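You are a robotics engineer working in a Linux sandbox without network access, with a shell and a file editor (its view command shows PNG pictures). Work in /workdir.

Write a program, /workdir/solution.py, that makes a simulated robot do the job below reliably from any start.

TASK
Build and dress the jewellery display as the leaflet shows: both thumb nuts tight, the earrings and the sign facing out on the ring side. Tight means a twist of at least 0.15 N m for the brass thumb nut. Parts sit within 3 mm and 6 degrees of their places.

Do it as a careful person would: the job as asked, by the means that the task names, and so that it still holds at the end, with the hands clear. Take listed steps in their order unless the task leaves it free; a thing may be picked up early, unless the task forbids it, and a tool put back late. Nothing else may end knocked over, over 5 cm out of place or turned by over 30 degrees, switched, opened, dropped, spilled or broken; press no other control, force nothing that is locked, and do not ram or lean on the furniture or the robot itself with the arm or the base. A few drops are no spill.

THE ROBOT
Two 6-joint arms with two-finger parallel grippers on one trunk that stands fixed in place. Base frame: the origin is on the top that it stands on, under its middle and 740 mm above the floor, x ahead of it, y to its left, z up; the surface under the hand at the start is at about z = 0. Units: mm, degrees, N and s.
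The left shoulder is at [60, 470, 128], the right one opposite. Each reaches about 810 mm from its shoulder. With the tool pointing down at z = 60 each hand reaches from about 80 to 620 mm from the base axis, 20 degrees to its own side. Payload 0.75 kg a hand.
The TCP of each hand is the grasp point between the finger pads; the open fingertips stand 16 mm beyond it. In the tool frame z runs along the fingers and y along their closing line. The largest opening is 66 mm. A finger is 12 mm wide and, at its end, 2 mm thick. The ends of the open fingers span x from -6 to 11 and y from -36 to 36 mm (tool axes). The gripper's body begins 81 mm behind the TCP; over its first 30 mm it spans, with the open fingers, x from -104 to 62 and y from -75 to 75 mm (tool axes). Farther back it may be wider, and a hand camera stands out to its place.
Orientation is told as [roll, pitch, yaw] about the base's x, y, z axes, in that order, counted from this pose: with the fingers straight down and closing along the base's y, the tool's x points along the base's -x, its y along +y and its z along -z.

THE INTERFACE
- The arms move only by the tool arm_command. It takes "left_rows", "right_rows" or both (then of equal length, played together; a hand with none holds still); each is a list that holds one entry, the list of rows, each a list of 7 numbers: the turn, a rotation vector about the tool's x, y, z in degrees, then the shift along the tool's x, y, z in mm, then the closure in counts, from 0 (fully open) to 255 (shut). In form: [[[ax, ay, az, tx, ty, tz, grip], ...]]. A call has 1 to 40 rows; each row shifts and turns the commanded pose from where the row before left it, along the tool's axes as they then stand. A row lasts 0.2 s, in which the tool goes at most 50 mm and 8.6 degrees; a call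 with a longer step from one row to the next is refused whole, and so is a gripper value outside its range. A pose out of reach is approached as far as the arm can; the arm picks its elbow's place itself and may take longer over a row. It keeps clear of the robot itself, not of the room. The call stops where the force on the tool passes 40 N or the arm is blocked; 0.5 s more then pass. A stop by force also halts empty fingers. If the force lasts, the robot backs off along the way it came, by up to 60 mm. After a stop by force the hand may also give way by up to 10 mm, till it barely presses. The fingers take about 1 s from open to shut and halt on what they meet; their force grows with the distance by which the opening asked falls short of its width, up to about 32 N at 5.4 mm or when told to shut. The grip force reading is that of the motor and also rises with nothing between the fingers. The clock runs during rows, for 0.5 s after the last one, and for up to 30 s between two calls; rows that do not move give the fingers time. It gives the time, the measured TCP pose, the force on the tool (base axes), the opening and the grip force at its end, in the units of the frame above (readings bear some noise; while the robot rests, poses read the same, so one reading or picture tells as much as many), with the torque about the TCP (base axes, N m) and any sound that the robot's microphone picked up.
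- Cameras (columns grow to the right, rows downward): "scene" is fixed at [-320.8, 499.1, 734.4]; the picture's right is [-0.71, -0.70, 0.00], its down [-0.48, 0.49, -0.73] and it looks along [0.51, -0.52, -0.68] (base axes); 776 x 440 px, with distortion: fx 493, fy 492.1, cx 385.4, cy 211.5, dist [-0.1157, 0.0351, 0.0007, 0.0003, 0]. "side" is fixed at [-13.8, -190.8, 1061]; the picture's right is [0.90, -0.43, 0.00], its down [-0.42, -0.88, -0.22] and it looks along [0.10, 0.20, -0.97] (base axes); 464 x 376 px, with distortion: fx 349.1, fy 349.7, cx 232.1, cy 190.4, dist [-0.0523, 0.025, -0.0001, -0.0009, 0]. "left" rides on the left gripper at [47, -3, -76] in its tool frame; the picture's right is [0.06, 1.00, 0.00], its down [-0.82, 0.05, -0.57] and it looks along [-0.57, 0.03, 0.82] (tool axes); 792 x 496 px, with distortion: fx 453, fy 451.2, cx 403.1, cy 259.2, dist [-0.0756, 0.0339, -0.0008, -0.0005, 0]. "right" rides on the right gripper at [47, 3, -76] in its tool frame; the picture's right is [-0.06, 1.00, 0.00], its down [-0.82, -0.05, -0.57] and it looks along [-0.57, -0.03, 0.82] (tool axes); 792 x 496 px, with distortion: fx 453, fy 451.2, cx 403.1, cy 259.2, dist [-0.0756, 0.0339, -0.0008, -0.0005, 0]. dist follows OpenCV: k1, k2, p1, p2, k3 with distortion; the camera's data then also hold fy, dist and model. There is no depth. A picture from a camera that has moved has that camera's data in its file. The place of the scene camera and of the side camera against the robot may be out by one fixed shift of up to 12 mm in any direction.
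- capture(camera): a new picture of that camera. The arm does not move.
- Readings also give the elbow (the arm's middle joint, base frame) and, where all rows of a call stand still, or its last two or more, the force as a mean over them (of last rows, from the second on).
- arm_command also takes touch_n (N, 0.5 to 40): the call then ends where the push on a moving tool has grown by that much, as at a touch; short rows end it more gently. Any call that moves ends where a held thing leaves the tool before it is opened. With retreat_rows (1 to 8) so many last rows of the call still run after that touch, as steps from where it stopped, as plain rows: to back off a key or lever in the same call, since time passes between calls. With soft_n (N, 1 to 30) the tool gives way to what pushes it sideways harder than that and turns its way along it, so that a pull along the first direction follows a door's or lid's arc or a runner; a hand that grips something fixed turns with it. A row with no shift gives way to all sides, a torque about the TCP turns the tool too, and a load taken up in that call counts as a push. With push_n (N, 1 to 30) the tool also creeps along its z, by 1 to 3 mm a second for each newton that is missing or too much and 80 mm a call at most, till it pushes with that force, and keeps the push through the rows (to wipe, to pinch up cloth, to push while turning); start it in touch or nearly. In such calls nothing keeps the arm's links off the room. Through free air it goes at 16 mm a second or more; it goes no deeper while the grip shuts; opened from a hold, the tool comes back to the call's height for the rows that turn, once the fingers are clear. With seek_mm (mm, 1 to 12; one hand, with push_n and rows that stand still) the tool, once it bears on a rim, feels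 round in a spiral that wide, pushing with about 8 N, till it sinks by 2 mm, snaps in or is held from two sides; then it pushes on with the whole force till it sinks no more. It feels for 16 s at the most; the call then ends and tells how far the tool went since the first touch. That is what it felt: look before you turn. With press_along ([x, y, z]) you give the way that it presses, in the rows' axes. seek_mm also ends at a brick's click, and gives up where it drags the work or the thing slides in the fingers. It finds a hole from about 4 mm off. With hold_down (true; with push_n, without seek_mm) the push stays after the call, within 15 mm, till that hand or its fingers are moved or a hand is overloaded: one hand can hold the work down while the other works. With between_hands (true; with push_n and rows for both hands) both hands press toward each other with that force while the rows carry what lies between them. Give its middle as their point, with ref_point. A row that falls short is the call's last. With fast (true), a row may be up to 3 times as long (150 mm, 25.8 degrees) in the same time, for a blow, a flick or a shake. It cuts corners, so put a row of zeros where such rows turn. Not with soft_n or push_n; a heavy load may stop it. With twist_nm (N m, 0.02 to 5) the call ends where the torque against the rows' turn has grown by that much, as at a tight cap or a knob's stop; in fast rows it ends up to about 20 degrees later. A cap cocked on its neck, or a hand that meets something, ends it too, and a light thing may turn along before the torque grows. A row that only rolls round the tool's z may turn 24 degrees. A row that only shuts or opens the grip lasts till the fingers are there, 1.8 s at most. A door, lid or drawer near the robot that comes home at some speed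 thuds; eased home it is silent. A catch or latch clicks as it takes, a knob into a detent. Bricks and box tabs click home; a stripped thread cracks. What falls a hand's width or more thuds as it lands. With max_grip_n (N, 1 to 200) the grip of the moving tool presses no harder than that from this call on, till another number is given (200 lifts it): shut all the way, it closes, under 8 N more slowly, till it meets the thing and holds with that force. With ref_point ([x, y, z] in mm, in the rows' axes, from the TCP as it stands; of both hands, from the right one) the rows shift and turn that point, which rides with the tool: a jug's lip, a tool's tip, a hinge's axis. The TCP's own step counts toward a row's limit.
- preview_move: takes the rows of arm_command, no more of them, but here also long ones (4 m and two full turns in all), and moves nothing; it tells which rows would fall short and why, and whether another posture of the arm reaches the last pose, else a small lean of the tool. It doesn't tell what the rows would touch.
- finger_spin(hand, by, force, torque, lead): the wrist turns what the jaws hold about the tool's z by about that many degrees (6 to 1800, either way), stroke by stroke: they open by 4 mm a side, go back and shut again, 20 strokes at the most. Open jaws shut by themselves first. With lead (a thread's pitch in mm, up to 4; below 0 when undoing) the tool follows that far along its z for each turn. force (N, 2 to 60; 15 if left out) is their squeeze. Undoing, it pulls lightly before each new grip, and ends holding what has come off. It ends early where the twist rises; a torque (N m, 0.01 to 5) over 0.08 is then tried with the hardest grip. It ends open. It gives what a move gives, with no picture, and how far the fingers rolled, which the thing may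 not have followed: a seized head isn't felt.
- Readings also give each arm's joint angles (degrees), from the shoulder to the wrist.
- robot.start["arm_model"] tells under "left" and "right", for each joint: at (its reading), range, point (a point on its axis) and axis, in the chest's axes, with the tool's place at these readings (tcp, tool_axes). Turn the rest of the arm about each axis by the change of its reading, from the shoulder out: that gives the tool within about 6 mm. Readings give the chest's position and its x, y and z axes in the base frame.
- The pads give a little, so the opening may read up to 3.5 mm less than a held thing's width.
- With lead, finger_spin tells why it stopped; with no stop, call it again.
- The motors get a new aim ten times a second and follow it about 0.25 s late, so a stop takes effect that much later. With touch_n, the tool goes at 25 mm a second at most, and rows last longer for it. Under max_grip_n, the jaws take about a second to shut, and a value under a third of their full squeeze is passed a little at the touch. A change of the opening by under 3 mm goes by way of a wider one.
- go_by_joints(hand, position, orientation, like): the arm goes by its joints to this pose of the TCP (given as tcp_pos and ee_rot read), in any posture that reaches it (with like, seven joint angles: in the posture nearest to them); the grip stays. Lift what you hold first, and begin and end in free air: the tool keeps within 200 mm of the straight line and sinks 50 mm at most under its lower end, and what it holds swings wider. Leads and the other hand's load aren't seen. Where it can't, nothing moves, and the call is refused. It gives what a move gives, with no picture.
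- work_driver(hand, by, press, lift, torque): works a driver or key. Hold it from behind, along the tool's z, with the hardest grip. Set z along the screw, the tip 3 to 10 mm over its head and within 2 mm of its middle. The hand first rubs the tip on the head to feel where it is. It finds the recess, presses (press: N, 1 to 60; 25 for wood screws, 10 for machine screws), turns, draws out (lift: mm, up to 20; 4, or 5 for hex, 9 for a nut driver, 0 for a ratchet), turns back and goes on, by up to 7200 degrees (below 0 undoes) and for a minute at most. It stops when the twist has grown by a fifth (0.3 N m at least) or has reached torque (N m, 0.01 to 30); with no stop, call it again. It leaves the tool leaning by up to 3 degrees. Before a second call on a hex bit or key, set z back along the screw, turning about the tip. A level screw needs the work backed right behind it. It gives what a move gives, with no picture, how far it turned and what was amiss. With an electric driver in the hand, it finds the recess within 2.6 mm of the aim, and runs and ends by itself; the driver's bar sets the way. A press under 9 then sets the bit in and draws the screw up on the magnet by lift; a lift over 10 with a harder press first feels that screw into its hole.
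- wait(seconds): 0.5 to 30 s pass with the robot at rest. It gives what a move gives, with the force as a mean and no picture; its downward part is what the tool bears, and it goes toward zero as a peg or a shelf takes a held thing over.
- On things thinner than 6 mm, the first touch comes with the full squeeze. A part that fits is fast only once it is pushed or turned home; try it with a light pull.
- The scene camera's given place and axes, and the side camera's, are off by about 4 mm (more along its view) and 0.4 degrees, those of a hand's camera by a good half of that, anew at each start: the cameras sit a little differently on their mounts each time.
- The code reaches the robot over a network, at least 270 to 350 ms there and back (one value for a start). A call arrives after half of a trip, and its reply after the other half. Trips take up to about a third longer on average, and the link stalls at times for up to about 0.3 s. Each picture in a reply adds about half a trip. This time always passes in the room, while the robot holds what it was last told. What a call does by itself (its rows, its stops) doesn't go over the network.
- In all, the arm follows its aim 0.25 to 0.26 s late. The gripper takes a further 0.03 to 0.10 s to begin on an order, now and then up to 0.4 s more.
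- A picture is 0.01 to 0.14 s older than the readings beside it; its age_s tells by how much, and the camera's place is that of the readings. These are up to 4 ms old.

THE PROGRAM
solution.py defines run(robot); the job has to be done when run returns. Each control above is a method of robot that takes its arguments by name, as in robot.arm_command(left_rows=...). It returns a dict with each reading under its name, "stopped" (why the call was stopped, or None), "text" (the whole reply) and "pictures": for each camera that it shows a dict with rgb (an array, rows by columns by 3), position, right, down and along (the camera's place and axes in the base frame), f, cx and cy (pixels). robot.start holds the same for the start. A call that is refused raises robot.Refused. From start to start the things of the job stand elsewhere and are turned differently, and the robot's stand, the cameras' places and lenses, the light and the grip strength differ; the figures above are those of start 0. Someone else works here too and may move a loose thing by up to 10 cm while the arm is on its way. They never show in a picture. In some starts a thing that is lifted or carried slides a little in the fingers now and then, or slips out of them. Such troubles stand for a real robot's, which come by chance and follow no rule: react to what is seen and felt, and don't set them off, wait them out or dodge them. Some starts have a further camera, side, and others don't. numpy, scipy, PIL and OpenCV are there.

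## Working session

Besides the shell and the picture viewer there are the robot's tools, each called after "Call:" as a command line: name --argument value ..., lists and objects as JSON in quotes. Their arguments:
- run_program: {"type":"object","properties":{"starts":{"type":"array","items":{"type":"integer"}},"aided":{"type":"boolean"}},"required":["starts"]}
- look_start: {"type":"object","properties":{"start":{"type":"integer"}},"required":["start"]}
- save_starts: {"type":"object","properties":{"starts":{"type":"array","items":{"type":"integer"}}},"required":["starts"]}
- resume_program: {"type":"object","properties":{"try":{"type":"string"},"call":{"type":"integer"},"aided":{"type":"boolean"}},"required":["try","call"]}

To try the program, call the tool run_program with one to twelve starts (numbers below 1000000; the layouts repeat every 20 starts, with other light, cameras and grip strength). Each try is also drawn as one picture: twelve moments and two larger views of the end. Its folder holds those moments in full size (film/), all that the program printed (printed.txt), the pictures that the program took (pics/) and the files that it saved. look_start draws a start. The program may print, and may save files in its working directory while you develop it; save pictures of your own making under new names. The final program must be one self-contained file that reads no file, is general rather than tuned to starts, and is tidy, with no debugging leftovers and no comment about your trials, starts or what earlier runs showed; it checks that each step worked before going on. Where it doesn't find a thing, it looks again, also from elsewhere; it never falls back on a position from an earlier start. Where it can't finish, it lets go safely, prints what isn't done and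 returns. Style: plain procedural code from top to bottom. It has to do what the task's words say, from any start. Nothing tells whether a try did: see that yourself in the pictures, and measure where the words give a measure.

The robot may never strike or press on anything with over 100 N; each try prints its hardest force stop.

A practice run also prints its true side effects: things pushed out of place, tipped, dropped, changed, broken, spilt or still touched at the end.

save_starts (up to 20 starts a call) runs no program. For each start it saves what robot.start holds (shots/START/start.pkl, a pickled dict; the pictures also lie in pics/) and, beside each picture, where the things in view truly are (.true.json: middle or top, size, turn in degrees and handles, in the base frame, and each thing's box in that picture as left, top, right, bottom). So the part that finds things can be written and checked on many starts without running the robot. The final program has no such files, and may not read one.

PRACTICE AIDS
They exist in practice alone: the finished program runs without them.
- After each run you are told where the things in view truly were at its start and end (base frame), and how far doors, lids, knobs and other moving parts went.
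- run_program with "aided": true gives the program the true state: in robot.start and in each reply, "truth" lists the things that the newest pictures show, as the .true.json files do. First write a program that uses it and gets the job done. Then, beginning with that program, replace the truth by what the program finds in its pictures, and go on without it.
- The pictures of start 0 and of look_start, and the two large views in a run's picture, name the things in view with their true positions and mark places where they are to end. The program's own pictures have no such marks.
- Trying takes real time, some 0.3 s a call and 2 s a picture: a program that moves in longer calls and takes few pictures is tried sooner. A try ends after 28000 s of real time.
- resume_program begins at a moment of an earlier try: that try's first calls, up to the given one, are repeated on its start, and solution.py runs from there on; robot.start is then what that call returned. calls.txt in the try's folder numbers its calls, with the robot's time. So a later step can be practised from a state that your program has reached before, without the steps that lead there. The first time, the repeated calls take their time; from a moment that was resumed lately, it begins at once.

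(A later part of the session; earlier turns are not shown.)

Call:
run_program --starts '[3000,3001,3002,3003,3004,3005,3007,3008,3010,2012,2019,3009]' --aided true

```text
start 3000: the program ran to its end; ended at 643 s after 278 calls; force stops 0; side effects: none; picture: runs/045_start3000/film.png
truly, at the start (base frame, mm): display base middle [301.0, 7.0, 13.0], turned -87.0 degrees; square post middle [340.0, 192.0, 60.0], turned -112.0 degrees; square post middle [401.0, -83.0, 60.0], turned -86.0 degrees; slotted shelf middle [195.0, 10.0, 8.0], turned -90.0 degrees; ring cone middle [67.0, 201.0, 27.0], turned 112.0 degrees; jade ring middle [331.0, 302.0, 5.0], turned 113.0 degrees; ring cone middle [452.0, 305.0, 27.0], turned -19.0 degrees; amber ring middle [110.0, 149.0, 5.0], turned -56.0 degrees; ring cone middle [277.0, 214.0, 27.0], turned -17.0 degrees; amethyst ring middle [126.0, 332.0, 5.0], turned 100.0 degrees; turquoise earring card middle [172.0, -377.0, 41.0], turned -89.0 degrees; carnelian earring card middle [241.0, -291.0, 41.0], turned -89.0 degrees; lapis earring card middle [171.0, -292.0, 41.0], turned -89.0 degrees; small sign middle [241.0, -376.0, 31.0], turned -89.0 degrees; brass thumb nut middle [95.0, -6.0, 8.0], turned 79.0 degrees; brass thumb nut middle [17.0, -293.0, 8.0], turned -147.0 degrees
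truly, at the end (base frame, mm): display base middle [301.0, 7.0, 13.0], turned -87.0 degrees; square post middle [331.0, 120.0, 70.0], turned -87.0 degrees; square post middle [343.0, -103.0, 70.0], turned -87.0 degrees; slotted shelf middle [337.0, 9.0, 113.0], turned -87.0 degrees; ring cone middle [67.0, 201.0, 27.0], turned 112.0 degrees; jade ring middle [331.0, 302.0, 5.0], turned 113.0 degrees; ring cone middle [452.0, 305.0, 27.0], turned -19.0 degrees; amber ring middle [110.0, 149.0, 5.0], turned -56.0 degrees; ring cone middle [277.0, 214.0, 27.0], turned -17.0 degrees; amethyst ring middle [126.0, 332.0, 5.0], turned 100.0 degrees; turquoise earring card middle [172.0, -377.0, 41.0], turned -89.0 degrees; carnelian earring card middle [241.0, -291.0, 41.0], turned -89.0 degrees; lapis earring card middle [171.0, -292.0, 41.0], turned -89.0 degrees; small sign middle [241.0, -376.0, 31.0], turned -89.0 degrees; brass thumb nut middle [331.0, 120.0, 135.0], turned 123.0 degrees; brass thumb nut middle [343.0, -103.0, 135.0], turned 18.0 degrees
The display is built and dressed.

start 3001: the program ran to its end; ended at 572 s after 248 calls; force stops 0; side effects: none; picture: runs/045_start3001/film.png
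truly, at the start (base frame, mm): display base middle [407.0, 16.0, 13.0], turned -89.0 degrees; square post middle [433.0, 180.0, 60.0], turned -89.0 degrees; square post middle [419.0, -199.0, 60.0], turned -58.0 degrees; slotted shelf middle [127.0, -95.0, 8.0], turned 73.0 degrees; ring cone middle [246.0, 87.0, 27.0], turned 142.0 degrees; jade ring middle [516.0, 60.0, 5.0], turned 12.0 degrees; ring cone middle [189.0, 143.0, 27.0], turned -51.0 degrees; amber ring middle [230.0, 341.0, 5.0], turned -128.0 degrees; ring cone middle [324.0, 260.0, 27.0], turned 157.0 degrees; amethyst ring middle [461.0, 396.0, 5.0], turned -109.0 degrees; turquoise earring card middle [388.0, -405.0, 41.0], turned -64.0 degrees; carnelian earring card middle [413.0, -298.0, 41.0], turned -64.0 degrees; lapis earring card middle [350.0, -329.0, 41.0], turned -64.0 degrees; small sign middle [450.0, -374.0, 31.0], turned -64.0 degrees; brass thumb nut middle [286.0, 151.0, 8.0], turned 141.0 degrees; brass thumb nut middle [524.0, -246.0, 8.0], turned -99.0 degrees
truly, at the end (base frame, mm): display base middle [407.0, 16.0, 13.0], turned -89.0 degrees; square post middle [442.0, 128.0, 70.0], turned -89.0 degrees; square post middle [445.0, -96.0, 70.0], turned -88.0 degrees; slotted shelf middle [443.0, 16.0, 113.0], turned 91.0 degrees; ring cone middle [246.0, 87.0, 27.0], turned 142.0 degrees; jade ring middle [516.0, 60.0, 5.0], turned 12.0 degrees; ring cone middle [189.0, 143.0, 27.0], turned -51.0 degrees; amber ring middle [230.0, 341.0, 5.0], turned -128.0 degrees; ring cone middle [324.0, 260.0, 27.0], turned 157.0 degrees; amethyst ring middle [461.0, 396.0, 5.0], turned -109.0 degrees; turquoise earring card middle [388.0, -405.0, 41.0], turned -64.0 degrees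; carnelian earring card middle [413.0, -298.0, 41.0], turned -64.0 degrees; lapis earring card middle [350.0, -329.0, 41.0], turned -64.0 degrees; small sign middle [450.0, -374.0, 31.0], turned -64.0 degrees; brass thumb nut middle [442.0, 128.0, 135.0], turned 15.0 degrees; brass thumb nut middle [445.0, -95.0, 135.0], turned -82.0 degrees
The display is built and dressed.

start 3002: the program ran to its end; ended at 557 s after 230 calls; force stops 0; side effects: none; picture: runs/045_start3002/film.png
truly, at the start (base frame, mm): display base middle [288.0, 8.0, 13.0], turned -97.0 degrees; square post middle [304.0, 198.0, 60.0], turned -66.0 degrees; square post middle [381.0, -205.0, 60.0], turned -63.0 degrees; slotted shelf middle [118.0, -117.0, 8.0], turned -94.0 degrees; ring cone middle [120.0, 112.0, 27.0], turned 107.0 degrees; jade ring middle [246.0, 336.0, 5.0], turned -72.0 degrees; ring cone middle [88.0, 284.0, 27.0], turned -144.0 degrees; amber ring middle [181.0, 286.0, 5.0], turned -160.0 degrees; ring cone middle [407.0, 302.0, 27.0], turned -35.0 degrees; amethyst ring middle [405.0, -54.0, 5.0], turned -132.0 degrees; turquoise earring card middle [228.0, -273.0, 41.0], turned -107.0 degrees; carnelian earring card middle [320.0, -213.0, 41.0], turned -107.0 degrees; lapis earring card middle [253.0, -192.0, 41.0], turned -107.0 degrees; small sign middle [294.0, -294.0, 31.0], turned -107.0 degrees; brass thumb nut middle [253.0, 216.0, 8.0], turned -70.0 degrees; brass thumb nut middle [204.0, -387.0, 8.0], turned -93.0 degrees
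truly, at the end (base frame, mm): display base middle [288.0, 8.0, 13.0], turned -97.0 degrees; square post middle [338.0, 114.0, 70.0], turned 83.0 degrees; square post middle [310.0, -108.0, 70.0], turned 84.0 degrees; slotted shelf middle [324.0, 3.0, 113.0], turned -97.0 degrees; ring cone middle [120.0, 112.0, 27.0], turned 107.0 degrees; jade ring middle [246.0, 336.0, 5.0], turned -72.0 degrees; ring cone middle [88.0, 284.0, 27.0], turned -144.0 degrees; amber ring middle [181.0, 286.0, 5.0], turned -160.0 degrees; ring cone middle [407.0, 302.0, 27.0], turned -35.0 degrees; amethyst ring middle [405.0, -54.0, 5.0], turned -132.0 degrees; turquoise earring card middle [228.0, -273.0, 41.0], turned -107.0 degrees; carnelian earring card middle [320.0, -213.0, 41.0], turned -107.0 degrees; lapis earring card middle [253.0, -192.0, 41.0], turned -107.0 degrees; small sign middle [294.0, -294.0, 31.0], turned -107.0 degrees; brass thumb nut middle [338.0, 114.0, 135.0], turned -79.0 degrees; brass thumb nut middle [310.0, -108.0, 135.0], turned 140.0 degrees
The display is built and dressed.

start 3003: the program ran to its end; ended at 538 s after 231 calls; force stops 0; side effects: none; picture: runs/045_start3003/film.png
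truly, at the start (base frame, mm): display base middle [344.0, -38.0, 13.0], turned -103.0 degrees; square post middle [439.0, 205.0, 60.0], turned -96.0 degrees; square post middle [417.0, -220.0, 60.0], turned -125.0 degrees; slotted shelf middle [155.0, -96.0, 8.0], turned -82.0 degrees; ring cone middle [407.0, 140.0, 27.0], turned 95.0 degrees; jade ring middle [300.0, 189.0, 5.0], turned -92.0 degrees; ring cone middle [487.0, 22.0, 27.0], turned -35.0 degrees; amber ring middle [273.0, 398.0, 5.0], turned 19.0 degrees; ring cone middle [290.0, 325.0, 27.0], turned -7.0 degrees; amethyst ring middle [493.0, 139.0, 5.0], turned 27.0 degrees; turquoise earring card middle [304.0, -372.0, 41.0], turned -90.0 degrees; carnelian earring card middle [374.0, -287.0, 41.0], turned -90.0 degrees; lapis earring card middle [304.0, -287.0, 41.0], turned -90.0 degrees; small sign middle [373.0, -372.0, 31.0], turned -90.0 degrees; brass thumb nut middle [321.0, 271.0, 8.0], turned 131.0 degrees; brass thumb nut middle [468.0, -294.0, 8.0], turned -27.0 degrees
truly, at the end (base frame, mm): display base middle [344.0, -38.0, 13.0], turned -103.0 degrees; square post middle [404.0, 62.0, 70.0], turned -103.0 degrees; square post middle [354.0, -156.0, 70.0], turned -102.0 degrees; slotted shelf middle [379.0, -47.0, 113.0], turned -103.0 degrees; ring cone middle [407.0, 140.0, 27.0], turned 95.0 degrees; jade ring middle [300.0, 189.0, 5.0], turned -92.0 degrees; ring cone middle [487.0, 22.0, 27.0], turned -35.0 degrees; amber ring middle [273.0, 398.0, 5.0], turned 19.0 degrees; ring cone middle [290.0, 325.0, 27.0], turned -7.0 degrees; amethyst ring middle [493.0, 139.0, 5.0], turned 27.0 degrees; turquoise earring card middle [304.0, -372.0, 41.0], turned -90.0 degrees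; carnelian earring card middle [374.0, -287.0, 41.0], turned -90.0 degrees; lapis earring card middle [304.0, -287.0, 41.0], turned -90.0 degrees; small sign middle [373.0, -372.0, 31.0], turned -90.0 degrees; brass thumb nut middle [404.0, 62.0, 135.0], turned -100.0 degrees; brass thumb nut middle [354.0, -155.0, 135.0], turned -88.0 degrees
The display is built and dressed.

start 3004: the program ran to its end; ended at 666 s after 284 calls; force stops 0; side effects: none; picture: runs/045_start3004/film.png
truly, at the start (base frame, mm): display base middle [387.0, -59.0, 13.0], turned -90.0 degrees; square post middle [499.0, 187.0, 60.0], turned -94.0 degrees; square post middle [390.0, -288.0, 60.0], turned -104.0 degrees; slotted shelf middle [220.0, -98.0, 8.0], turned 90.0 degrees; ring cone middle [486.0, 64.0, 27.0], turned -112.0 degrees; jade ring middle [213.0, 86.0, 5.0], turned 18.0 degrees; ring cone middle [368.0, 374.0, 27.0], turned -165.0 degrees; amber ring middle [132.0, 268.0, 5.0], turned 20.0 degrees; ring cone middle [147.0, -6.0, 27.0], turned 30.0 degrees; amethyst ring middle [433.0, 191.0, 5.0], turned -79.0 degrees; turquoise earring card middle [241.0, -374.0, 41.0], turned -105.0 degrees; carnelian earring card middle [331.0, -309.0, 41.0], turned -105.0 degrees; lapis earring card middle [263.0, -291.0, 41.0], turned -105.0 degrees; small sign middle [308.0, -391.0, 31.0], turned -105.0 degrees; brass thumb nut middle [429.0, 137.0, 8.0], turned 9.0 degrees; brass thumb nut middle [286.0, -144.0, 8.0], turned 128.0 degrees
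truly, at the end (base frame, mm): display base middle [387.0, -59.0, 13.0], turned -90.0 degrees; square post middle [423.0, 53.0, 70.0], turned -179.0 degrees; square post middle [423.0, -171.0, 70.0], turned -179.0 degrees; slotted shelf middle [423.0, -60.0, 113.0], turned -90.0 degrees; ring cone middle [486.0, 64.0, 27.0], turned -112.0 degrees; jade ring middle [213.0, 86.0, 5.0], turned 18.0 degrees; ring cone middle [368.0, 374.0, 27.0], turned -165.0 degrees; amber ring middle [132.0, 268.0, 5.0], turned 20.0 degrees; ring cone middle [147.0, -6.0, 27.0], turned 30.0 degrees; amethyst ring middle [433.0, 191.0, 5.0], turned -79.0 degrees; turquoise earring card middle [241.0, -374.0, 41.0], turned -105.0 degrees; carnelian earring card middle [331.0, -309.0, 41.0], turned -105.0 degrees; lapis earring card middle [263.0, -291.0, 41.0], turned -105.0 degrees; small sign middle [308.0, -391.0, 31.0], turned -105.0 degrees; brass thumb nut middle [423.0, 53.0, 135.0], turned 128.0 degrees; brass thumb nut middle [423.0, -171.0, 135.0], turned -143.0 degrees
The display is built and dressed.

start 3005: the program ran to its end; ended at 795 s after 340 calls; force stops 0; side effects: none; picture: runs/045_start3005/film.png
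truly, at the start (base frame, mm): display base middle [380.0, 30.0, 13.0], turned -97.0 degrees; square post middle [446.0, 247.0, 60.0], turned -120.0 degrees; square post middle [418.0, -159.0, 60.0], turned -94.0 degrees; slotted shelf middle [240.0, 20.0, 8.0], turned -86.0 degrees; ring cone middle [175.0, 229.0, 27.0], turned -163.0 degrees; jade ring middle [375.0, 229.0, 5.0], turned -46.0 degrees; ring cone middle [442.0, 325.0, 27.0], turned -27.0 degrees; amber ring middle [288.0, 323.0, 5.0], turned 14.0 degrees; ring cone middle [253.0, 192.0, 27.0], turned -8.0 degrees; amethyst ring middle [265.0, 243.0, 5.0], turned 121.0 degrees; turquoise earring card middle [299.0, -377.0, 41.0], turned -85.0 degrees; carnelian earring card middle [362.0, -287.0, 41.0], turned -85.0 degrees; lapis earring card middle [292.0, -293.0, 41.0], turned -85.0 degrees; small sign middle [368.0, -371.0, 31.0], turned -85.0 degrees; brass thumb nut middle [150.0, 25.0, 8.0], turned -126.0 degrees; brass thumb nut middle [550.0, -249.0, 8.0], turned -108.0 degrees
truly, at the end (base frame, mm): display base middle [380.0, 30.0, 13.0], turned -97.0 degrees; square post middle [430.0, 136.0, 70.0], turned -96.0 degrees; square post middle [401.0, -86.0, 70.0], turned -7.0 degrees; slotted shelf middle [415.0, 25.0, 113.0], turned -97.0 degrees; ring cone middle [175.0, 229.0, 27.0], turned -163.0 degrees; jade ring middle [375.0, 229.0, 5.0], turned -46.0 degrees; ring cone middle [442.0, 325.0, 27.0], turned -27.0 degrees; amber ring middle [288.0, 323.0, 5.0], turned 14.0 degrees; ring cone middle [253.0, 192.0, 27.0], turned -8.0 degrees; amethyst ring middle [265.0, 243.0, 5.0], turned 121.0 degrees; turquoise earring card middle [299.0, -377.0, 41.0], turned -85.0 degrees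; carnelian earring card middle [362.0, -287.0, 41.0], turned -85.0 degrees; lapis earring card middle [292.0, -293.0, 41.0], turned -85.0 degrees; small sign middle [368.0, -371.0, 31.0], turned -85.0 degrees; brass thumb nut middle [430.0, 136.0, 135.0], turned -84.0 degrees; brass thumb nut middle [624.0, -323.0, 8.0], turned -108.0 degrees
Trying again: the nut has slipped out of the fingers
Giving up: not found: nut
Not done: nuts, tightening the nuts, earring cards, straightening the cards

start 3007: the program ran to its end; ended at 630 s after 279 calls; force stops 0; side effects: none; picture: runs/045_start3007/film.png
truly, at the start (base frame, mm): display base middle [392.0, 23.0, 13.0], turned -95.0 degrees; square post middle [392.0, 261.0, 60.0], turned -84.0 degrees; square post middle [449.0, -217.0, 60.0], turned -70.0 degrees; slotted shelf middle [186.0, 69.0, 8.0], turned -104.0 degrees; ring cone middle [279.0, 452.0, 27.0], turned -156.0 degrees; jade ring middle [333.0, 232.0, 5.0], turned 0.0 degrees; ring cone middle [288.0, 190.0, 27.0], turned -92.0 degrees; amber ring middle [61.0, 185.0, 5.0], turned 53.0 degrees; ring cone middle [227.0, 273.0, 27.0], turned -96.0 degrees; amethyst ring middle [136.0, 259.0, 5.0], turned 42.0 degrees; turquoise earring card middle [257.0, -333.0, 41.0], turned -88.0 degrees; carnelian earring card middle [323.0, -246.0, 41.0], turned -88.0 degrees; lapis earring card middle [253.0, -249.0, 41.0], turned -88.0 degrees; small sign middle [326.0, -331.0, 31.0], turned -88.0 degrees; brass thumb nut middle [400.0, 198.0, 8.0], turned -121.0 degrees; brass thumb nut middle [387.0, -268.0, 8.0], turned 74.0 degrees
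truly, at the end (base frame, mm): display base middle [391.0, 23.0, 13.0], turned -95.0 degrees; square post middle [436.0, 132.0, 70.0], turned -5.0 degrees; square post middle [418.0, -91.0, 70.0], turned -4.0 degrees; slotted shelf middle [428.0, 20.0, 113.0], turned 85.0 degrees; ring cone middle [279.0, 452.0, 27.0], turned -156.0 degrees; jade ring middle [333.0, 232.0, 5.0], turned 0.0 degrees; ring cone middle [288.0, 190.0, 27.0], turned -92.0 degrees; amber ring middle [61.0, 185.0, 5.0], turned 53.0 degrees; ring cone middle [227.0, 273.0, 27.0], turned -96.0 degrees; amethyst ring middle [136.0, 259.0, 5.0], turned 42.0 degrees; turquoise earring card middle [257.0, -333.0, 41.0], turned -88.0 degrees; carnelian earring card middle [323.0, -246.0, 41.0], turned -88.0 degrees; lapis earring card middle [253.0, -249.0, 41.0], turned -88.0 degrees; small sign middle [326.0, -331.0, 31.0], turned -88.0 degrees; brass thumb nut middle [436.0, 131.0, 135.0], turned 80.0 degrees; brass thumb nut middle [418.0, -91.0, 135.0], turned 9.0 degrees
The display is built and dressed.

start 3008: the program ran to its end; ended at 694 s after 308 calls; force stops 0; side effects: none; picture: runs/045_start3008/film.png
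truly, at the start (base frame, mm): display base middle [354.0, -11.0, 13.0], turned -86.0 degrees; square post middle [448.0, 220.0, 60.0], turned -100.0 degrees; square post middle [436.0, -194.0, 60.0], turned -59.0 degrees; slotted shelf middle [239.0, -24.0, 8.0], turned 90.0 degrees; ring cone middle [151.0, 192.0, 27.0], turned 39.0 degrees; jade ring middle [178.0, -10.0, 5.0], turned 9.0 degrees; ring cone middle [313.0, 238.0, 27.0], turned -35.0 degrees; amber ring middle [513.0, 310.0, 5.0], turned -65.0 degrees; ring cone middle [427.0, 168.0, 27.0], turned 28.0 degrees; amethyst ring middle [221.0, 279.0, 5.0], turned 168.0 degrees; turquoise earring card middle [271.0, -329.0, 41.0], turned -61.0 degrees; carnelian earring card middle [291.0, -221.0, 41.0], turned -61.0 degrees; lapis earring card middle [230.0, -255.0, 41.0], turned -61.0 degrees; small sign middle [332.0, -295.0, 31.0], turned -61.0 degrees; brass thumb nut middle [134.0, 57.0, 8.0], turned 88.0 degrees; brass thumb nut middle [459.0, 51.0, 8.0], turned -139.0 degrees
truly, at the end (base frame, mm): display base middle [354.0, -11.0, 13.0], turned -86.0 degrees; square post middle [382.0, 103.0, 70.0], turned -85.0 degrees; square post middle [398.0, -120.0, 70.0], turned -87.0 degrees; slotted shelf middle [390.0, -9.0, 113.0], turned 94.0 degrees; ring cone middle [151.0, 192.0, 27.0], turned 39.0 degrees; jade ring middle [178.0, -10.0, 5.0], turned 9.0 degrees; ring cone middle [313.0, 238.0, 27.0], turned -35.0 degrees; amber ring middle [513.0, 310.0, 5.0], turned -65.0 degrees; ring cone middle [427.0, 168.0, 27.0], turned 28.0 degrees; amethyst ring middle [221.0, 279.0, 5.0], turned 168.0 degrees; turquoise earring card middle [271.0, -329.0, 41.0], turned -61.0 degrees; carnelian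 earring card middle [291.0, -221.0, 41.0], turned -61.0 degrees; lapis earring card middle [230.0, -255.0, 41.0], turned -61.0 degrees; small sign middle [332.0, -295.0, 31.0], turned -61.0 degrees; brass thumb nut middle [382.0, 103.0, 135.0], turned 20.0 degrees; brass thumb nut middle [398.0, -120.0, 135.0], turned -37.0 degrees
The display is built and dressed.

start 3010: the program ran to its end; ended at 682 s after 294 calls; force stops 0; side effects: none; picture: runs/045_start3010/film.png
truly, at the start (base frame, mm): display base middle [439.0, -47.0, 13.0], turned -93.0 degrees; square post middle [447.0, 184.0, 60.0], turned -77.0 degrees; square post middle [363.0, -223.0, 60.0], turned -54.0 degrees; slotted shelf middle [160.0, -140.0, 8.0], turned -109.0 degrees; ring cone middle [210.0, 195.0, 27.0], turned -133.0 degrees; jade ring middle [261.0, 163.0, 5.0], turned -54.0 degrees; ring cone middle [341.0, 256.0, 27.0], turned 3.0 degrees; amber ring middle [395.0, 203.0, 5.0], turned 31.0 degrees; ring cone middle [334.0, 106.0, 27.0], turned -107.0 degrees; amethyst ring middle [218.0, 84.0, 5.0], turned -179.0 degrees; turquoise earring card middle [319.0, -455.0, 41.0], turned -76.0 degrees; carnelian earring card middle [366.0, -355.0, 41.0], turned -76.0 degrees; lapis earring card middle [298.0, -373.0, 41.0], turned -76.0 degrees; small sign middle [387.0, -438.0, 31.0], turned -76.0 degrees; brass thumb nut middle [438.0, 331.0, 8.0], turned 153.0 degrees; brass thumb nut middle [300.0, -248.0, 8.0], turned -87.0 degrees
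truly, at the end (base frame, mm): display base middle [426.0, -21.0, 13.0], turned -90.0 degrees; square post middle [463.0, 91.0, 70.0], turned -90.0 degrees; square post middle [463.0, -133.0, 70.0], turned -180.0 degrees; slotted shelf middle [462.0, -22.0, 113.0], turned 90.0 degrees; ring cone middle [210.0, 195.0, 27.0], turned -133.0 degrees; jade ring middle [261.0, 163.0, 5.0], turned -54.0 degrees; ring cone middle [341.0, 256.0, 27.0], turned 3.0 degrees; amber ring middle [395.0, 203.0, 5.0], turned 31.0 degrees; ring cone middle [334.0, 106.0, 27.0], turned -107.0 degrees; amethyst ring middle [218.0, 84.0, 5.0], turned -179.0 degrees; turquoise earring card middle [319.0, -455.0, 41.0], turned -76.0 degrees; carnelian earring card middle [366.0, -355.0, 41.0], turned -76.0 degrees; lapis earring card middle [298.0, -373.0, 41.0], turned -76.0 degrees; small sign middle [387.0, -438.0, 31.0], turned -76.0 degrees; brass thumb nut middle [463.0, 91.0, 135.0], turned 0.0 degrees; brass thumb nut middle [463.0, -133.0, 135.0], turned 135.0 degrees
The display is built and dressed.

start 2012: the program ran to its end; ended at 556 s after 240 calls; force stops 0; side effects: none; picture: runs/045_start2012/film.png
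truly, at the start (base frame, mm): display base middle [389.0, -27.0, 13.0], turned -90.0 degrees; square post middle [483.0, 130.0, 60.0], turned -69.0 degrees; square post middle [452.0, -232.0, 60.0], turned -77.0 degrees; slotted shelf middle [170.0, 23.0, 8.0], turned 114.0 degrees; ring cone middle [488.0, 25.0, 27.0], turned 11.0 degrees; jade ring middle [242.0, 217.0, 5.0], turned -43.0 degrees; ring cone middle [445.0, 243.0, 27.0], turned -155.0 degrees; amber ring middle [379.0, 244.0, 5.0], turned 14.0 degrees; ring cone middle [326.0, 200.0, 27.0], turned 85.0 degrees; amethyst ring middle [188.0, 291.0, 5.0], turned 140.0 degrees; turquoise earring card middle [404.0, -423.0, 41.0], turned -100.0 degrees; carnelian earring card middle [487.0, -351.0, 41.0], turned -100.0 degrees; lapis earring card middle [418.0, -339.0, 41.0], turned -100.0 degrees; small sign middle [472.0, -435.0, 31.0], turned -100.0 degrees; brass thumb nut middle [437.0, 192.0, 8.0], turned -140.0 degrees; brass thumb nut middle [232.0, -196.0, 8.0], turned -61.0 degrees
truly, at the end (base frame, mm): display base middle [389.0, -27.0, 13.0], turned -90.0 degrees; square post middle [425.0, 85.0, 70.0], turned -90.0 degrees; square post middle [425.0, -139.0, 70.0], turned -92.0 degrees; slotted shelf middle [425.0, -27.0, 113.0], turned 90.0 degrees; ring cone middle [488.0, 25.0, 27.0], turned 11.0 degrees; jade ring middle [242.0, 217.0, 5.0], turned -43.0 degrees; ring cone middle [445.0, 243.0, 27.0], turned -155.0 degrees; amber ring middle [379.0, 244.0, 5.0], turned 14.0 degrees; ring cone middle [326.0, 200.0, 27.0], turned 85.0 degrees; amethyst ring middle [188.0, 291.0, 5.0], turned 140.0 degrees; turquoise earring card middle [404.0, -423.0, 41.0], turned -100.0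 degrees; carnelian earring card middle [487.0, -351.0, 41.0], turned -100.0 degrees; lapis earring card middle [418.0, -339.0, 41.0], turned -100.0 degrees; small sign middle [472.0, -435.0, 31.0], turned -100.0 degrees; brass thumb nut middle [425.0, 84.0, 135.0], turned -132.0 degrees; brass thumb nut middle [425.0, -139.0, 135.0], turned 142.0 degrees
The display is built and dressed.

start 2019: the program ran to its end; ended at 781 s after 337 calls; force stops 0; side effects: none; picture: runs/045_start2019/film.png
truly, at the start (base frame, mm): display base middle [352.0, 22.0, 13.0], turned 88.0 degrees; square post middle [436.0, 229.0, 60.0], turned -81.0 degrees; square post middle [380.0, -229.0, 60.0], turned -72.0 degrees; slotted shelf middle [180.0, -35.0, 8.0], turned 92.0 degrees; ring cone middle [280.0, 427.0, 27.0], turned 66.0 degrees; jade ring middle [505.0, 356.0, 5.0], turned -178.0 degrees; ring cone middle [97.0, 243.0, 27.0], turned 101.0 degrees; amber ring middle [330.0, 390.0, 5.0], turned 45.0 degrees; ring cone middle [218.0, 170.0, 27.0], turned -29.0 degrees; amethyst ring middle [337.0, 282.0, 5.0], turned -73.0 degrees; turquoise earring card middle [198.0, -315.0, 41.0], turned -112.0 degrees; carnelian earring card middle [295.0, -263.0, 41.0], turned -112.0 degrees; lapis earring card middle [230.0, -236.0, 41.0], turned -112.0 degrees; small sign middle [262.0, -341.0, 31.0], turned -112.0 degrees; brass thumb nut middle [279.0, 229.0, 8.0], turned 90.0 degrees; brass thumb nut middle [453.0, -58.0, 8.0], turned -162.0 degrees
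truly, at the end (base frame, mm): display base middle [352.0, 22.0, 13.0], turned 88.0 degrees; square post middle [320.0, 134.0, 70.0], turned 178.0 degrees; square post middle [312.0, -89.0, 70.0], turned -92.0 degrees; slotted shelf middle [316.0, 23.0, 113.0], turned 88.0 degrees; ring cone middle [280.0, 427.0, 27.0], turned 66.0 degrees; jade ring middle [505.0, 356.0, 5.0], turned -178.0 degrees; ring cone middle [97.0, 243.0, 27.0], turned 101.0 degrees; amber ring middle [330.0, 390.0, 5.0], turned 45.0 degrees; ring cone middle [218.0, 170.0, 27.0], turned -29.0 degrees; amethyst ring middle [337.0, 282.0, 5.0], turned -73.0 degrees; turquoise earring card middle [198.0, -315.0, 41.0], turned -112.0 degrees; carnelian earring card middle [295.0, -263.0, 41.0], turned -112.0 degrees; lapis earring card middle [230.0, -236.0, 41.0], turned -112.0 degrees; small sign middle [262.0, -341.0, 31.0], turned -112.0 degrees; brass thumb nut middle [320.0, 134.0, 135.0], turned -77.0 degrees; brass thumb nut middle [312.0, -89.0, 135.0], turned -75.0 degrees
Trying again: the shelf isn't where it was expected
Trying again: no hand could bring the shelf to its place
The display is built and dressed.

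start 3009: the program ran to its end; ended at 903 s after 385 calls; force stops 0; side effects: none; picture: runs/045_start3009/film.png
truly, at the start (base frame, mm): display base middle [415.0, -33.0, 13.0], turned -91.0 degrees; square post middle [479.0, 171.0, 60.0], turned -63.0 degrees; square post middle [363.0, -260.0, 60.0], turned -71.0 degrees; slotted shelf middle [164.0, -235.0, 8.0], turned -175.0 degrees; ring cone middle [251.0, -44.0, 27.0], turned 61.0 degrees; jade ring middle [256.0, -141.0, 5.0], turned 136.0 degrees; ring cone middle [111.0, 244.0, 27.0], turned -157.0 degrees; amber ring middle [323.0, 193.0, 5.0], turned 68.0 degrees; ring cone middle [314.0, 256.0, 27.0], turned 52.0 degrees; amethyst ring middle [357.0, 376.0, 5.0], turned -143.0 degrees; turquoise earring card middle [343.0, -434.0, 41.0], turned -88.0 degrees; carnelian earring card middle [411.0, -347.0, 41.0], turned -88.0 degrees; lapis earring card middle [341.0, -349.0, 41.0], turned -88.0 degrees; small sign middle [413.0, -431.0, 31.0], turned -88.0 degrees; brass thumb nut middle [294.0, 78.0, 8.0], turned -105.0 degrees; brass thumb nut middle [510.0, 54.0, 8.0], turned -79.0 degrees
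truly, at the end (base frame, mm): display base middle [290.0, -139.0, 13.0], turned -43.0 degrees; square post middle [233.0, -36.0, 70.0], turned -43.0 degrees; square post middle [396.0, -189.0, 70.0], turned -133.0 degrees; slotted shelf middle [315.0, -112.0, 113.0], turned 137.0 degrees; ring cone middle [163.0, -122.0, 27.0], turned -40.0 degrees; jade ring middle [224.0, -179.0, 5.0], turned 90.0 degrees; ring cone middle [111.0, 244.0, 27.0], turned -157.0 degrees; amber ring middle [323.0, 193.0, 5.0], turned 68.0 degrees; ring cone middle [314.0, 256.0, 27.0], turned 52.0 degrees; amethyst ring middle [357.0, 376.0, 5.0], turned -143.0 degrees; turquoise earring card middle [343.0, -434.0, 41.0], turned -88.0 degrees; carnelian earring card middle [411.0, -347.0, 41.0], turned -88.0 degrees; lapis earring card middle [341.0, -349.0, 41.0], turned -88.0 degrees; small sign middle [413.0, -431.0, 31.0], turned -88.0 degrees; brass thumb nut middle [396.0, -189.0, 135.0], turned 79.0 degrees; brass thumb nut middle [233.0, -36.0, 135.0], turned 76.0 degrees
Trying again: out of reach
Trying again: the post isn't where it was expected
The display is built and dressed.
```

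```bash
cd /workdir; grep -n "TROUBLE\|MOVED\|PLAN\|slant\|pulled" runs/045_start3009/log.txt | cut -c1-170 | head -40; echo; grep -n "TROUBLE\|MOVED\|PLAN\|slant\|pulled" runs/045_start3005/log.txt | cut -c1-170 | head -40;
```

```text
56: 185.7 c73 p34 PLAN nut 7 left 14.54 9.55 18.00 
87: 269.1 c101 p43 PLAN post 2 left 8.66 8.91 12.00 
117: 327.5 c130 p53 PLAN post 3 right 8.03 8.27 6.00 
142: 372.2 c150 p61 TROUBLE out of reach 
144: 376.6 c151 p61 MOVED display base [ 290. -138.   13.] -43.00 0
145: 376.6 c151 p61 MOVED square post [233. -35.  70.] -43.00 0
146: 376.6 c151 p61 MOVED slotted shelf [ 159. -241.    8.] -179.00 0
147: 376.6 c151 p61 MOVED ring cone [ 163. -122.   27.] -40.00 0
148: 376.6 c151 p61 MOVED jade ring [ 225. -179.    5.] 90.00 0
149: 376.6 c151 p61 MOVED brass thumb nut [272.  71.   8.] -145.00 0
185: 473.0 c195 p79 PLAN post 3 right 8.23 8.13 0.00 
191: 516.5 c200 p81 TROUBLE the post isn't where it was expected 
218: 599.4 c243 p99 PLAN post 3 right 10.20 9.71 6.00 
255: 674.1 c276 p111 slant 0.58 0
256: 674.1 c276 p111 slant 0.43 0
257: 674.1 c276 p111 PLAN shelf 1 right 9.35 8.09 0.00 
285: 722.4 c303 p121 PLAN nut 7 right 9.04 11.10 0.00 
335: 812.8 c346 p137 PLAN nut 8 right 10.09 11.33 6.00 

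57: 185.9 c73 p34 PLAN post 3 left 7.99 8.18 6.00 
86: 266.0 c100 p44 PLAN post 2 right 8.09 8.27 6.00 
130: 343.1 c138 p57 slant 0.15 3
131: 343.1 c138 p57 slant 0.13 3
132: 343.1 c138 p57 PLAN shelf 1 left 9.18 9.82 12.00 
167: 403.8 c170 p68 PLAN nut 8 left 8.50 11.65 0.00 
209: 492.7 c209 p80 PLAN nut 7 right 9.49 12.01 6.00 
218: 520.2 c219 p82 MOVED brass thumb nut [ 624. -323.    8.] -108.00 0
220: 520.2 c219 p82 TROUBLE the nut has slipped out of the fingers 
262: 776.6 c337 p136 TROUBLE not found: nut 
```

```bash
cd /workdir && for d in runs/045_*; do echo == $d; awk '/XP (miss|retry)/{p=1} p' $d/log.txt | grep -E "XP (miss|retry)|pressed|seen|placed nut" | awk '{ if ($4=="XP") printf "\n  %s:", $5; else if ($4=="pressed") {gsub(/[\[\]]/," "); printf " f%.1f", $7} else if ($4=="seen") {gsub(/[\[\]]/," "); printf " s(%.1f,%.1f,%.1f)", $5,$6,$7} else {gsub(/[\[\]]/," "); printf " -> (%.1f,%.1f,%.1f)", $7,$8,$9} }'; echo; done | grep -v '^$'
```

```text
== runs/045_start2012
  miss: f1.6 s(1.2,-3.6,1.5) f-1.3 s(-0.2,-0.2,-0.4) -> (-0.1,0.4,-0.5)
  miss: f1.6 s(-4.1,0.2,1.6) f-0.7 s(-0.6,0.8,-0.5) -> (0.1,0.3,-0.1)
== runs/045_start2019
  miss: f2.0 s(1.0,3.0,2.0) f-0.6 s(1.2,-0.4,-0.5) -> (-0.2,0.0,-0.2)
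  miss: f1.7 s(4.6,3.7,1.9) f-0.7 s(0.6,0.3,-0.1) -> (-0.4,0.2,-0.0)
== runs/045_start3000
  retry: f0.8 s(-0.6,-0.2,-0.1) f-0.3 s(-0.3,-0.0,1.1) f1.2 s(-1.0,0.1,0.9) f0.8 s(-1.6,-0.1,0.8) -> (-0.3,-0.5,0.3)
  miss: f2.5 s(2.7,-2.6,1.8) f-0.7 s(-0.2,0.1,0.0) -> (-0.1,0.0,0.3)
== runs/045_start3001
  miss: f1.5 s(-2.8,-1.4,2.2) f-0.1 s(0.2,0.0,0.0) -> (-0.1,0.3,0.1)
  miss: f2.4 s(1.9,0.2,1.9) f-0.4 s(-0.9,-0.2,-0.1) -> (-0.2,0.0,0.3)
== runs/045_start3002
  miss: f2.5 s(-0.5,-2.5,2.4) f-0.4 s(0.6,-0.1,0.2) -> (0.0,-0.2,0.3)
  miss: f2.2 s(3.0,1.6,2.1) f-0.7 s(-0.6,-0.2,-0.0) -> (-0.1,0.2,0.1)
== runs/045_start3003
  miss: f1.9 s(4.1,-0.4,1.3) f-1.2 s(-0.7,0.4,-0.8) -> (-0.3,0.1,-0.5)
  miss: f1.1 s(-2.0,2.1,1.8) f-1.0 s(1.0,-0.6,-0.3) -> (0.0,-0.2,-0.1)
== runs/045_start3004
  miss: f1.8 s(-1.8,1.9,2.0) f-0.6 s(-0.6,-0.5,-0.2) -> (-0.1,0.1,-0.6)
  miss: f1.3 s(-4.5,-1.4,1.2) f-1.5 s(-0.5,-0.1,-0.4) -> (-0.4,-0.1,0.2)
== runs/045_start3005
  miss: f1.8 s(-2.7,-3.3,1.9) f-0.7 s(-1.5,-0.4,-0.2) -> (0.1,0.3,0.1)
== runs/045_start3007
  retry: f-0.1 s(0.1,0.2,-0.0) f-0.7 s(-0.1,-0.1,0.0) f-0.5 s(-0.3,0.3,-0.1) f-0.8 s(-0.1,0.5,-0.1) -> (-0.3,-0.2,0.3)
  miss: f1.7 s(-4.0,-1.2,1.8) f-0.6 s(-0.4,0.2,-0.0) -> (-0.2,0.2,0.1)
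== runs/045_start3008
  retry: f0.4 s(0.8,0.1,0.4) f0.3 s(0.7,0.4,0.0) f-0.3 s(0.7,0.3,-0.2) f-0.7 s(-0.3,0.2,0.5) -> (-0.6,0.1,-0.0)
  miss: f1.6 s(-4.2,2.5,1.6) f-1.1 s(-0.4,-0.6,-0.2) -> (-0.0,0.1,0.3)
== runs/045_start3009
  miss: f1.5 s(4.4,3.7,1.1) f-1.9 s(1.8,0.0,-0.9) -> (-0.1,-0.0,-0.2)
  miss: f2.1 s(5.5,1.9,2.2) f-1.0 s(-0.1,0.5,0.5) -> (-0.2,-0.2,0.5)
== runs/045_start3010
  miss: f2.7 s(4.0,-3.0,2.6) f-0.1 s(-0.2,0.1,0.1) -> (0.1,0.3,0.1)
  retry: f-0.4 s(-0.1,0.2,-0.1) f-0.9 s(-1.2,0.3,0.2) f-0.4 s(-0.6,0.3,-0.1) f-1.4 s(0.4,0.0,-0.1) -> (-0.3,0.6,0.4)
```

```bash
cd /workdir && sed -n 117,152p runs/045_start3009/log.txt | cut -c1-230; cat src/y_dev.py; sed -n 140,153p runs/045_start3009/calls.txt | cut -c1-250
```

```text
 327.5 c130 p53 PLAN post 3 right 8.03 8.27 6.00 
 339.0 c133 p54 measure [-0.18  0.04 -0.99] | post 0.79/0.90
 339.0 c133 p54 SNAP 15 measure 236
 341.9 c134 p54 settle 1.54 [ 0.26  0.26 -0.31 -0.06  0.27  0.34] [-0.18 -0.18  0.22  0.04 -0.19 -0.24]
 344.9 c136 p55 measure [ 0.02 -0.04 -0.2 ] | post 0.82/0.97
 344.9 c136 p55 SNAP 16 measure 236
 344.9 c136 p55 at grip [ 0.62 -0.08  1.14 -0.19 -0.1  -0.05]
 346.8 c137 p55 gripped post 3 19.00 32.30
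 349.8 c139 p55 lifted 19.10
 354.6 c140 p55 watcher 80 328.74
 362.6 c143 p57 measure [0.81 0.32 1.11] [-0.31 -0.08  1.17] | post 0.23/0.85 base 0.93/0.14 post 0.00/0.00 | post 0.39/0.87 base 0.87/0.52 post 0.61/0.04
 362.6 c143 p57 SNAP 17 measure 236
 362.6 c143 p57 in hand [-5.42 -0.11 -0.04  1.59  8.86  0.  ] miss 9.41
 362.6 c143 p57 able 0.00 50.30
 366.3 c144 p57 settle 7.99 [-0.46 -1.81 -0.86 -0.66 -0.03  0.02] [ 0.32  1.27  0.6   0.47  0.02 -0.01]
 366.3 c146 p59 measure [ 0.91 -0.72  2.31] [-0.3   0.57  0.27] | post 0.26/0.89 base 0.97/0.14 post 0.00/0.00 | post 0.35/0.87 base 0.86/0.52 post 0.63/0.04
 366.3 c146 p59 SNAP 18 measure 236
 366.3 c146 p59 in hand [-3.97 -0.38  1.99  2.49 16.19  0.45] miss 3.84
 366.3 c146 p59 able 0.00 52.86
 369.9 c147 p59 settle 3.85 [-0.24 -0.23 -0.03 -0.48 -0.23  0.12] [ 0.49  1.43  0.62  0.8   0.18 -0.1 ]
 369.9 c149 p61 measure [1.   0.52 0.77] [ 0.07 -0.28  0.89] | post 0.23/0.83 base 0.97/0.14 post 0.00/0.00 | post 0.40/0.82 base 0.91/0.49 post 0.60/0.04
 369.9 c149 p61 SNAP 19 measure 236
 369.9 c149 p61 in hand [-7.29 -0.88  3.2   1.11 23.11  0.44] miss 1.87
 369.9 c149 p61 able 0.00 50.09
 372.2 c150 p61 NOTE arm_command right right hand out of reach, approached as far as the arm can: row 2 (row 2: the arm would meet the other arm; short by 4.0 mm and 1.0 degrees)
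 372.2 c150 p61 TROUBLE out of reach 
 372.2 c150 p61 SNAP 20 trouble 236
 376.6 c151 p61 MOVED display base [ 290. -138.   13.] -43.00 0
 376.6 c151 p61 MOVED square post [233. -35.  70.] -43.00 0
 376.6 c151 p61 MOVED slotted shelf [ 159. -241.    8.] -179.00 0
 376.6 c151 p61 MOVED ring cone [ 163. -122.   27.] -40.00 0
 376.6 c151 p61 MOVED jade ring [ 225. -179.    5.] 90.00 0
 376.6 c151 p61 MOVED brass thumb nut [272.  71.   8.] -145.00 0
 376.6 c151 p61 NOTE arm_command right stopped in row 18 (right hand): the held thing left the tool; the commanded pose is now the measured one
 391.6 c157 p61 survey 18 [790  34]
 473.0 c195 p79 leaflet [550.57 -47.36   0.2   -0.    -0.11  -1.01]
import pickle, time, traceback, io
np.set_printoptions(suppress=True, linewidth=250, precision=2)
DEV = Record(file=None, clock=0, pics={}, npic=0, ncall=0, nsnap=0, truth=None, quiet=False, keep=[])
def log(*a):
    s = "%6.1f c%d p%d " % (DEV.clock, DEV.ncall, DEV.npic) + " ".join("%.2f" % v if isinstance(v, (float, np.floating)) else str(np.array(v) if isinstance(v, (list, tuple)) else v) for v in a)
    if DEV.file: DEV.file.write(s + "\n"); DEV.file.flush()
    elif not DEV.quiet: print(s)
class Saver(pickle.Pickler):
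    def persistent_id(self, o):
        if isinstance(o, Proxy): return ("robot", 0)
        if isinstance(o, np.ndarray) and o.ndim >= 2 and o.dtype == np.uint8:
            return ("rgb", DEV.pics.get(o[::40, ::40].tobytes(), None)) if o.ndim == 3 else ("map", 0)
        if isinstance(o, Record) and hasattr(o, "hulls"):
            for k, v in SHAPES.items():
                if v is o: return ("shape", k)
def snapshot(tag, *extra):
    if DEV.file:
        DEV.nsnap += 1
        with open("snap%03d.pkl" % DEV.nsnap, "wb") as f: Saver(f).dump((JOB, extra))
        log("SNAP", DEV.nsnap, tag, __import__("resource").getrusage(0).ru_maxrss // 1000)
class Proxy:
    def __init__(self, robot):
        self.r, self.start, self.Refused = robot, robot.start, robot.Refused
        for c, p in robot.start.get("pictures", {}).items(): DEV.pics[p["rgb"][::40, ::40].tobytes()] = c
        self.known = {}; self.f = open("trace.txt", "w"); self.g = open("replies.pkl", "wb")
        pickle.dump(("start", {k: v for k, v in robot.start.items() if k != "pictures"}), self.g)
    def __getattr__(self, name):
        def call(**kw):
            r = getattr(self.r, name)(**kw)
            DEV.ncall += 1
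            DEV.clock = r.get("clock", DEV.clock)
            DEV.truth = r.get("truth", DEV.truth)
            DEV.reply = r
            pickle.dump((name, dict({k: v for k, v in r.items() if k != "pictures"}, kw=kw)), self.g); self.g.flush()
            for c, p in r.get("pictures", {}).items():
                DEV.pics[p["rgb"][::40, ::40].tobytes()] = DEV.npic; DEV.npic += 1
            h = "left" if "left_rows" in kw else "right" if "right_rows" in kw else kw.get("hand")
            odd = [l for l in r["text"].split("\n") if not l.startswith(("clock", "left_", "right_", "chest", "left joints", "right joints", "stops so far"))]
            self.f.write("%d %.1f %s %s %s %s\n" % (DEV.ncall, DEV.clock, name, {k: len(v[0]) if "_rows" in k and k != "retreat_rows" else v for k, v in kw.items()},
                [r.get(h + k) for k in ("_tcp_pos", "_ee_rot", "_wrist_force", "_wrist_torque", "_width", "_gripper_force")] if h else "", odd if h else "")); self.f.flush()
            for t in r.get("truth") or []:
                c = np.array(t["centre"]); K = self.known.setdefault(t["name"], [])
                if DEV.ncall > 90 and min([norm(c - k) for k in K] + [99]) > 5 and min(norm(c - r.get(hd.name + "_tcp_pos", hd.pose[:3, 3])) for hd in JOB.hands) > 70: log("MOVED", t["name"], c, t["yaw"], t["tilt"])
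                if min([norm(c - k) for k in K] + [99]) > 2: K.append(c)
            if h and odd: log("NOTE", name, h, " | ".join(odd)[:400])
            return r
        return call
def restore(robot, blob):
    import base64, zlib
    class U(pickle.Unpickler):
        def persistent_load(self, k):
            if k[0] == "shape": return SHAPES[k[1]]
            if k[0] == "rgb": return np.zeros((496, 792, 3), np.uint8)
    vars(JOB).update(vars(U(io.BytesIO(zlib.decompress(base64.b64decode(blob)))).load()[0]))
    JOB.robot = robot
    for h in JOB.hands: note_pose(h, h.reading)
def log_truth(part):
    T = [t for t in DEV.truth or [] if isinstance(t, dict)]
    B = [t for t in T if t["name"] == "display base"]
    if B:
        B = shift(*B[0]["centre"][:2]) @ turn(Z, B[0]["yaw"])
        for t in T:
            c = carry(inv(B), [t["centre"]])[0]
            if part.kind in t["name"] and abs(c[0]) < 140 and abs(c[1]) < 65:
                log("TRUTH", t["name"], c, wrapped(t["yaw"] - heading(B)), {k: v for k, v in t.items() if k == "tilt"})
def wrap(fn):
    def run(robot):
        DEV.file = open("log.txt", "w")
        try: fn(Proxy(robot))
        except Exception: log(traceback.format_exc()); print(traceback.format_exc()[-200:]); snapshot("crash")
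        log("END cpu", time.process_time(), "MB", __import__("resource").getrusage(0).ru_maxrss // 1000)
    return run
140 354.6 s arm_command
141 362.6 s arm_command
142 362.9 s capture
143 363.4 s capture
144 366.3 s arm_command
145 366.6 s capture
146 367.1 s capture
147 369.9 s arm_command
148 370.2 s capture
149 370.6 s capture
150 372.2 s arm_command
151 376.6 s arm_command
152 382.4 s arm_command
153 383.4 s arm_command
```

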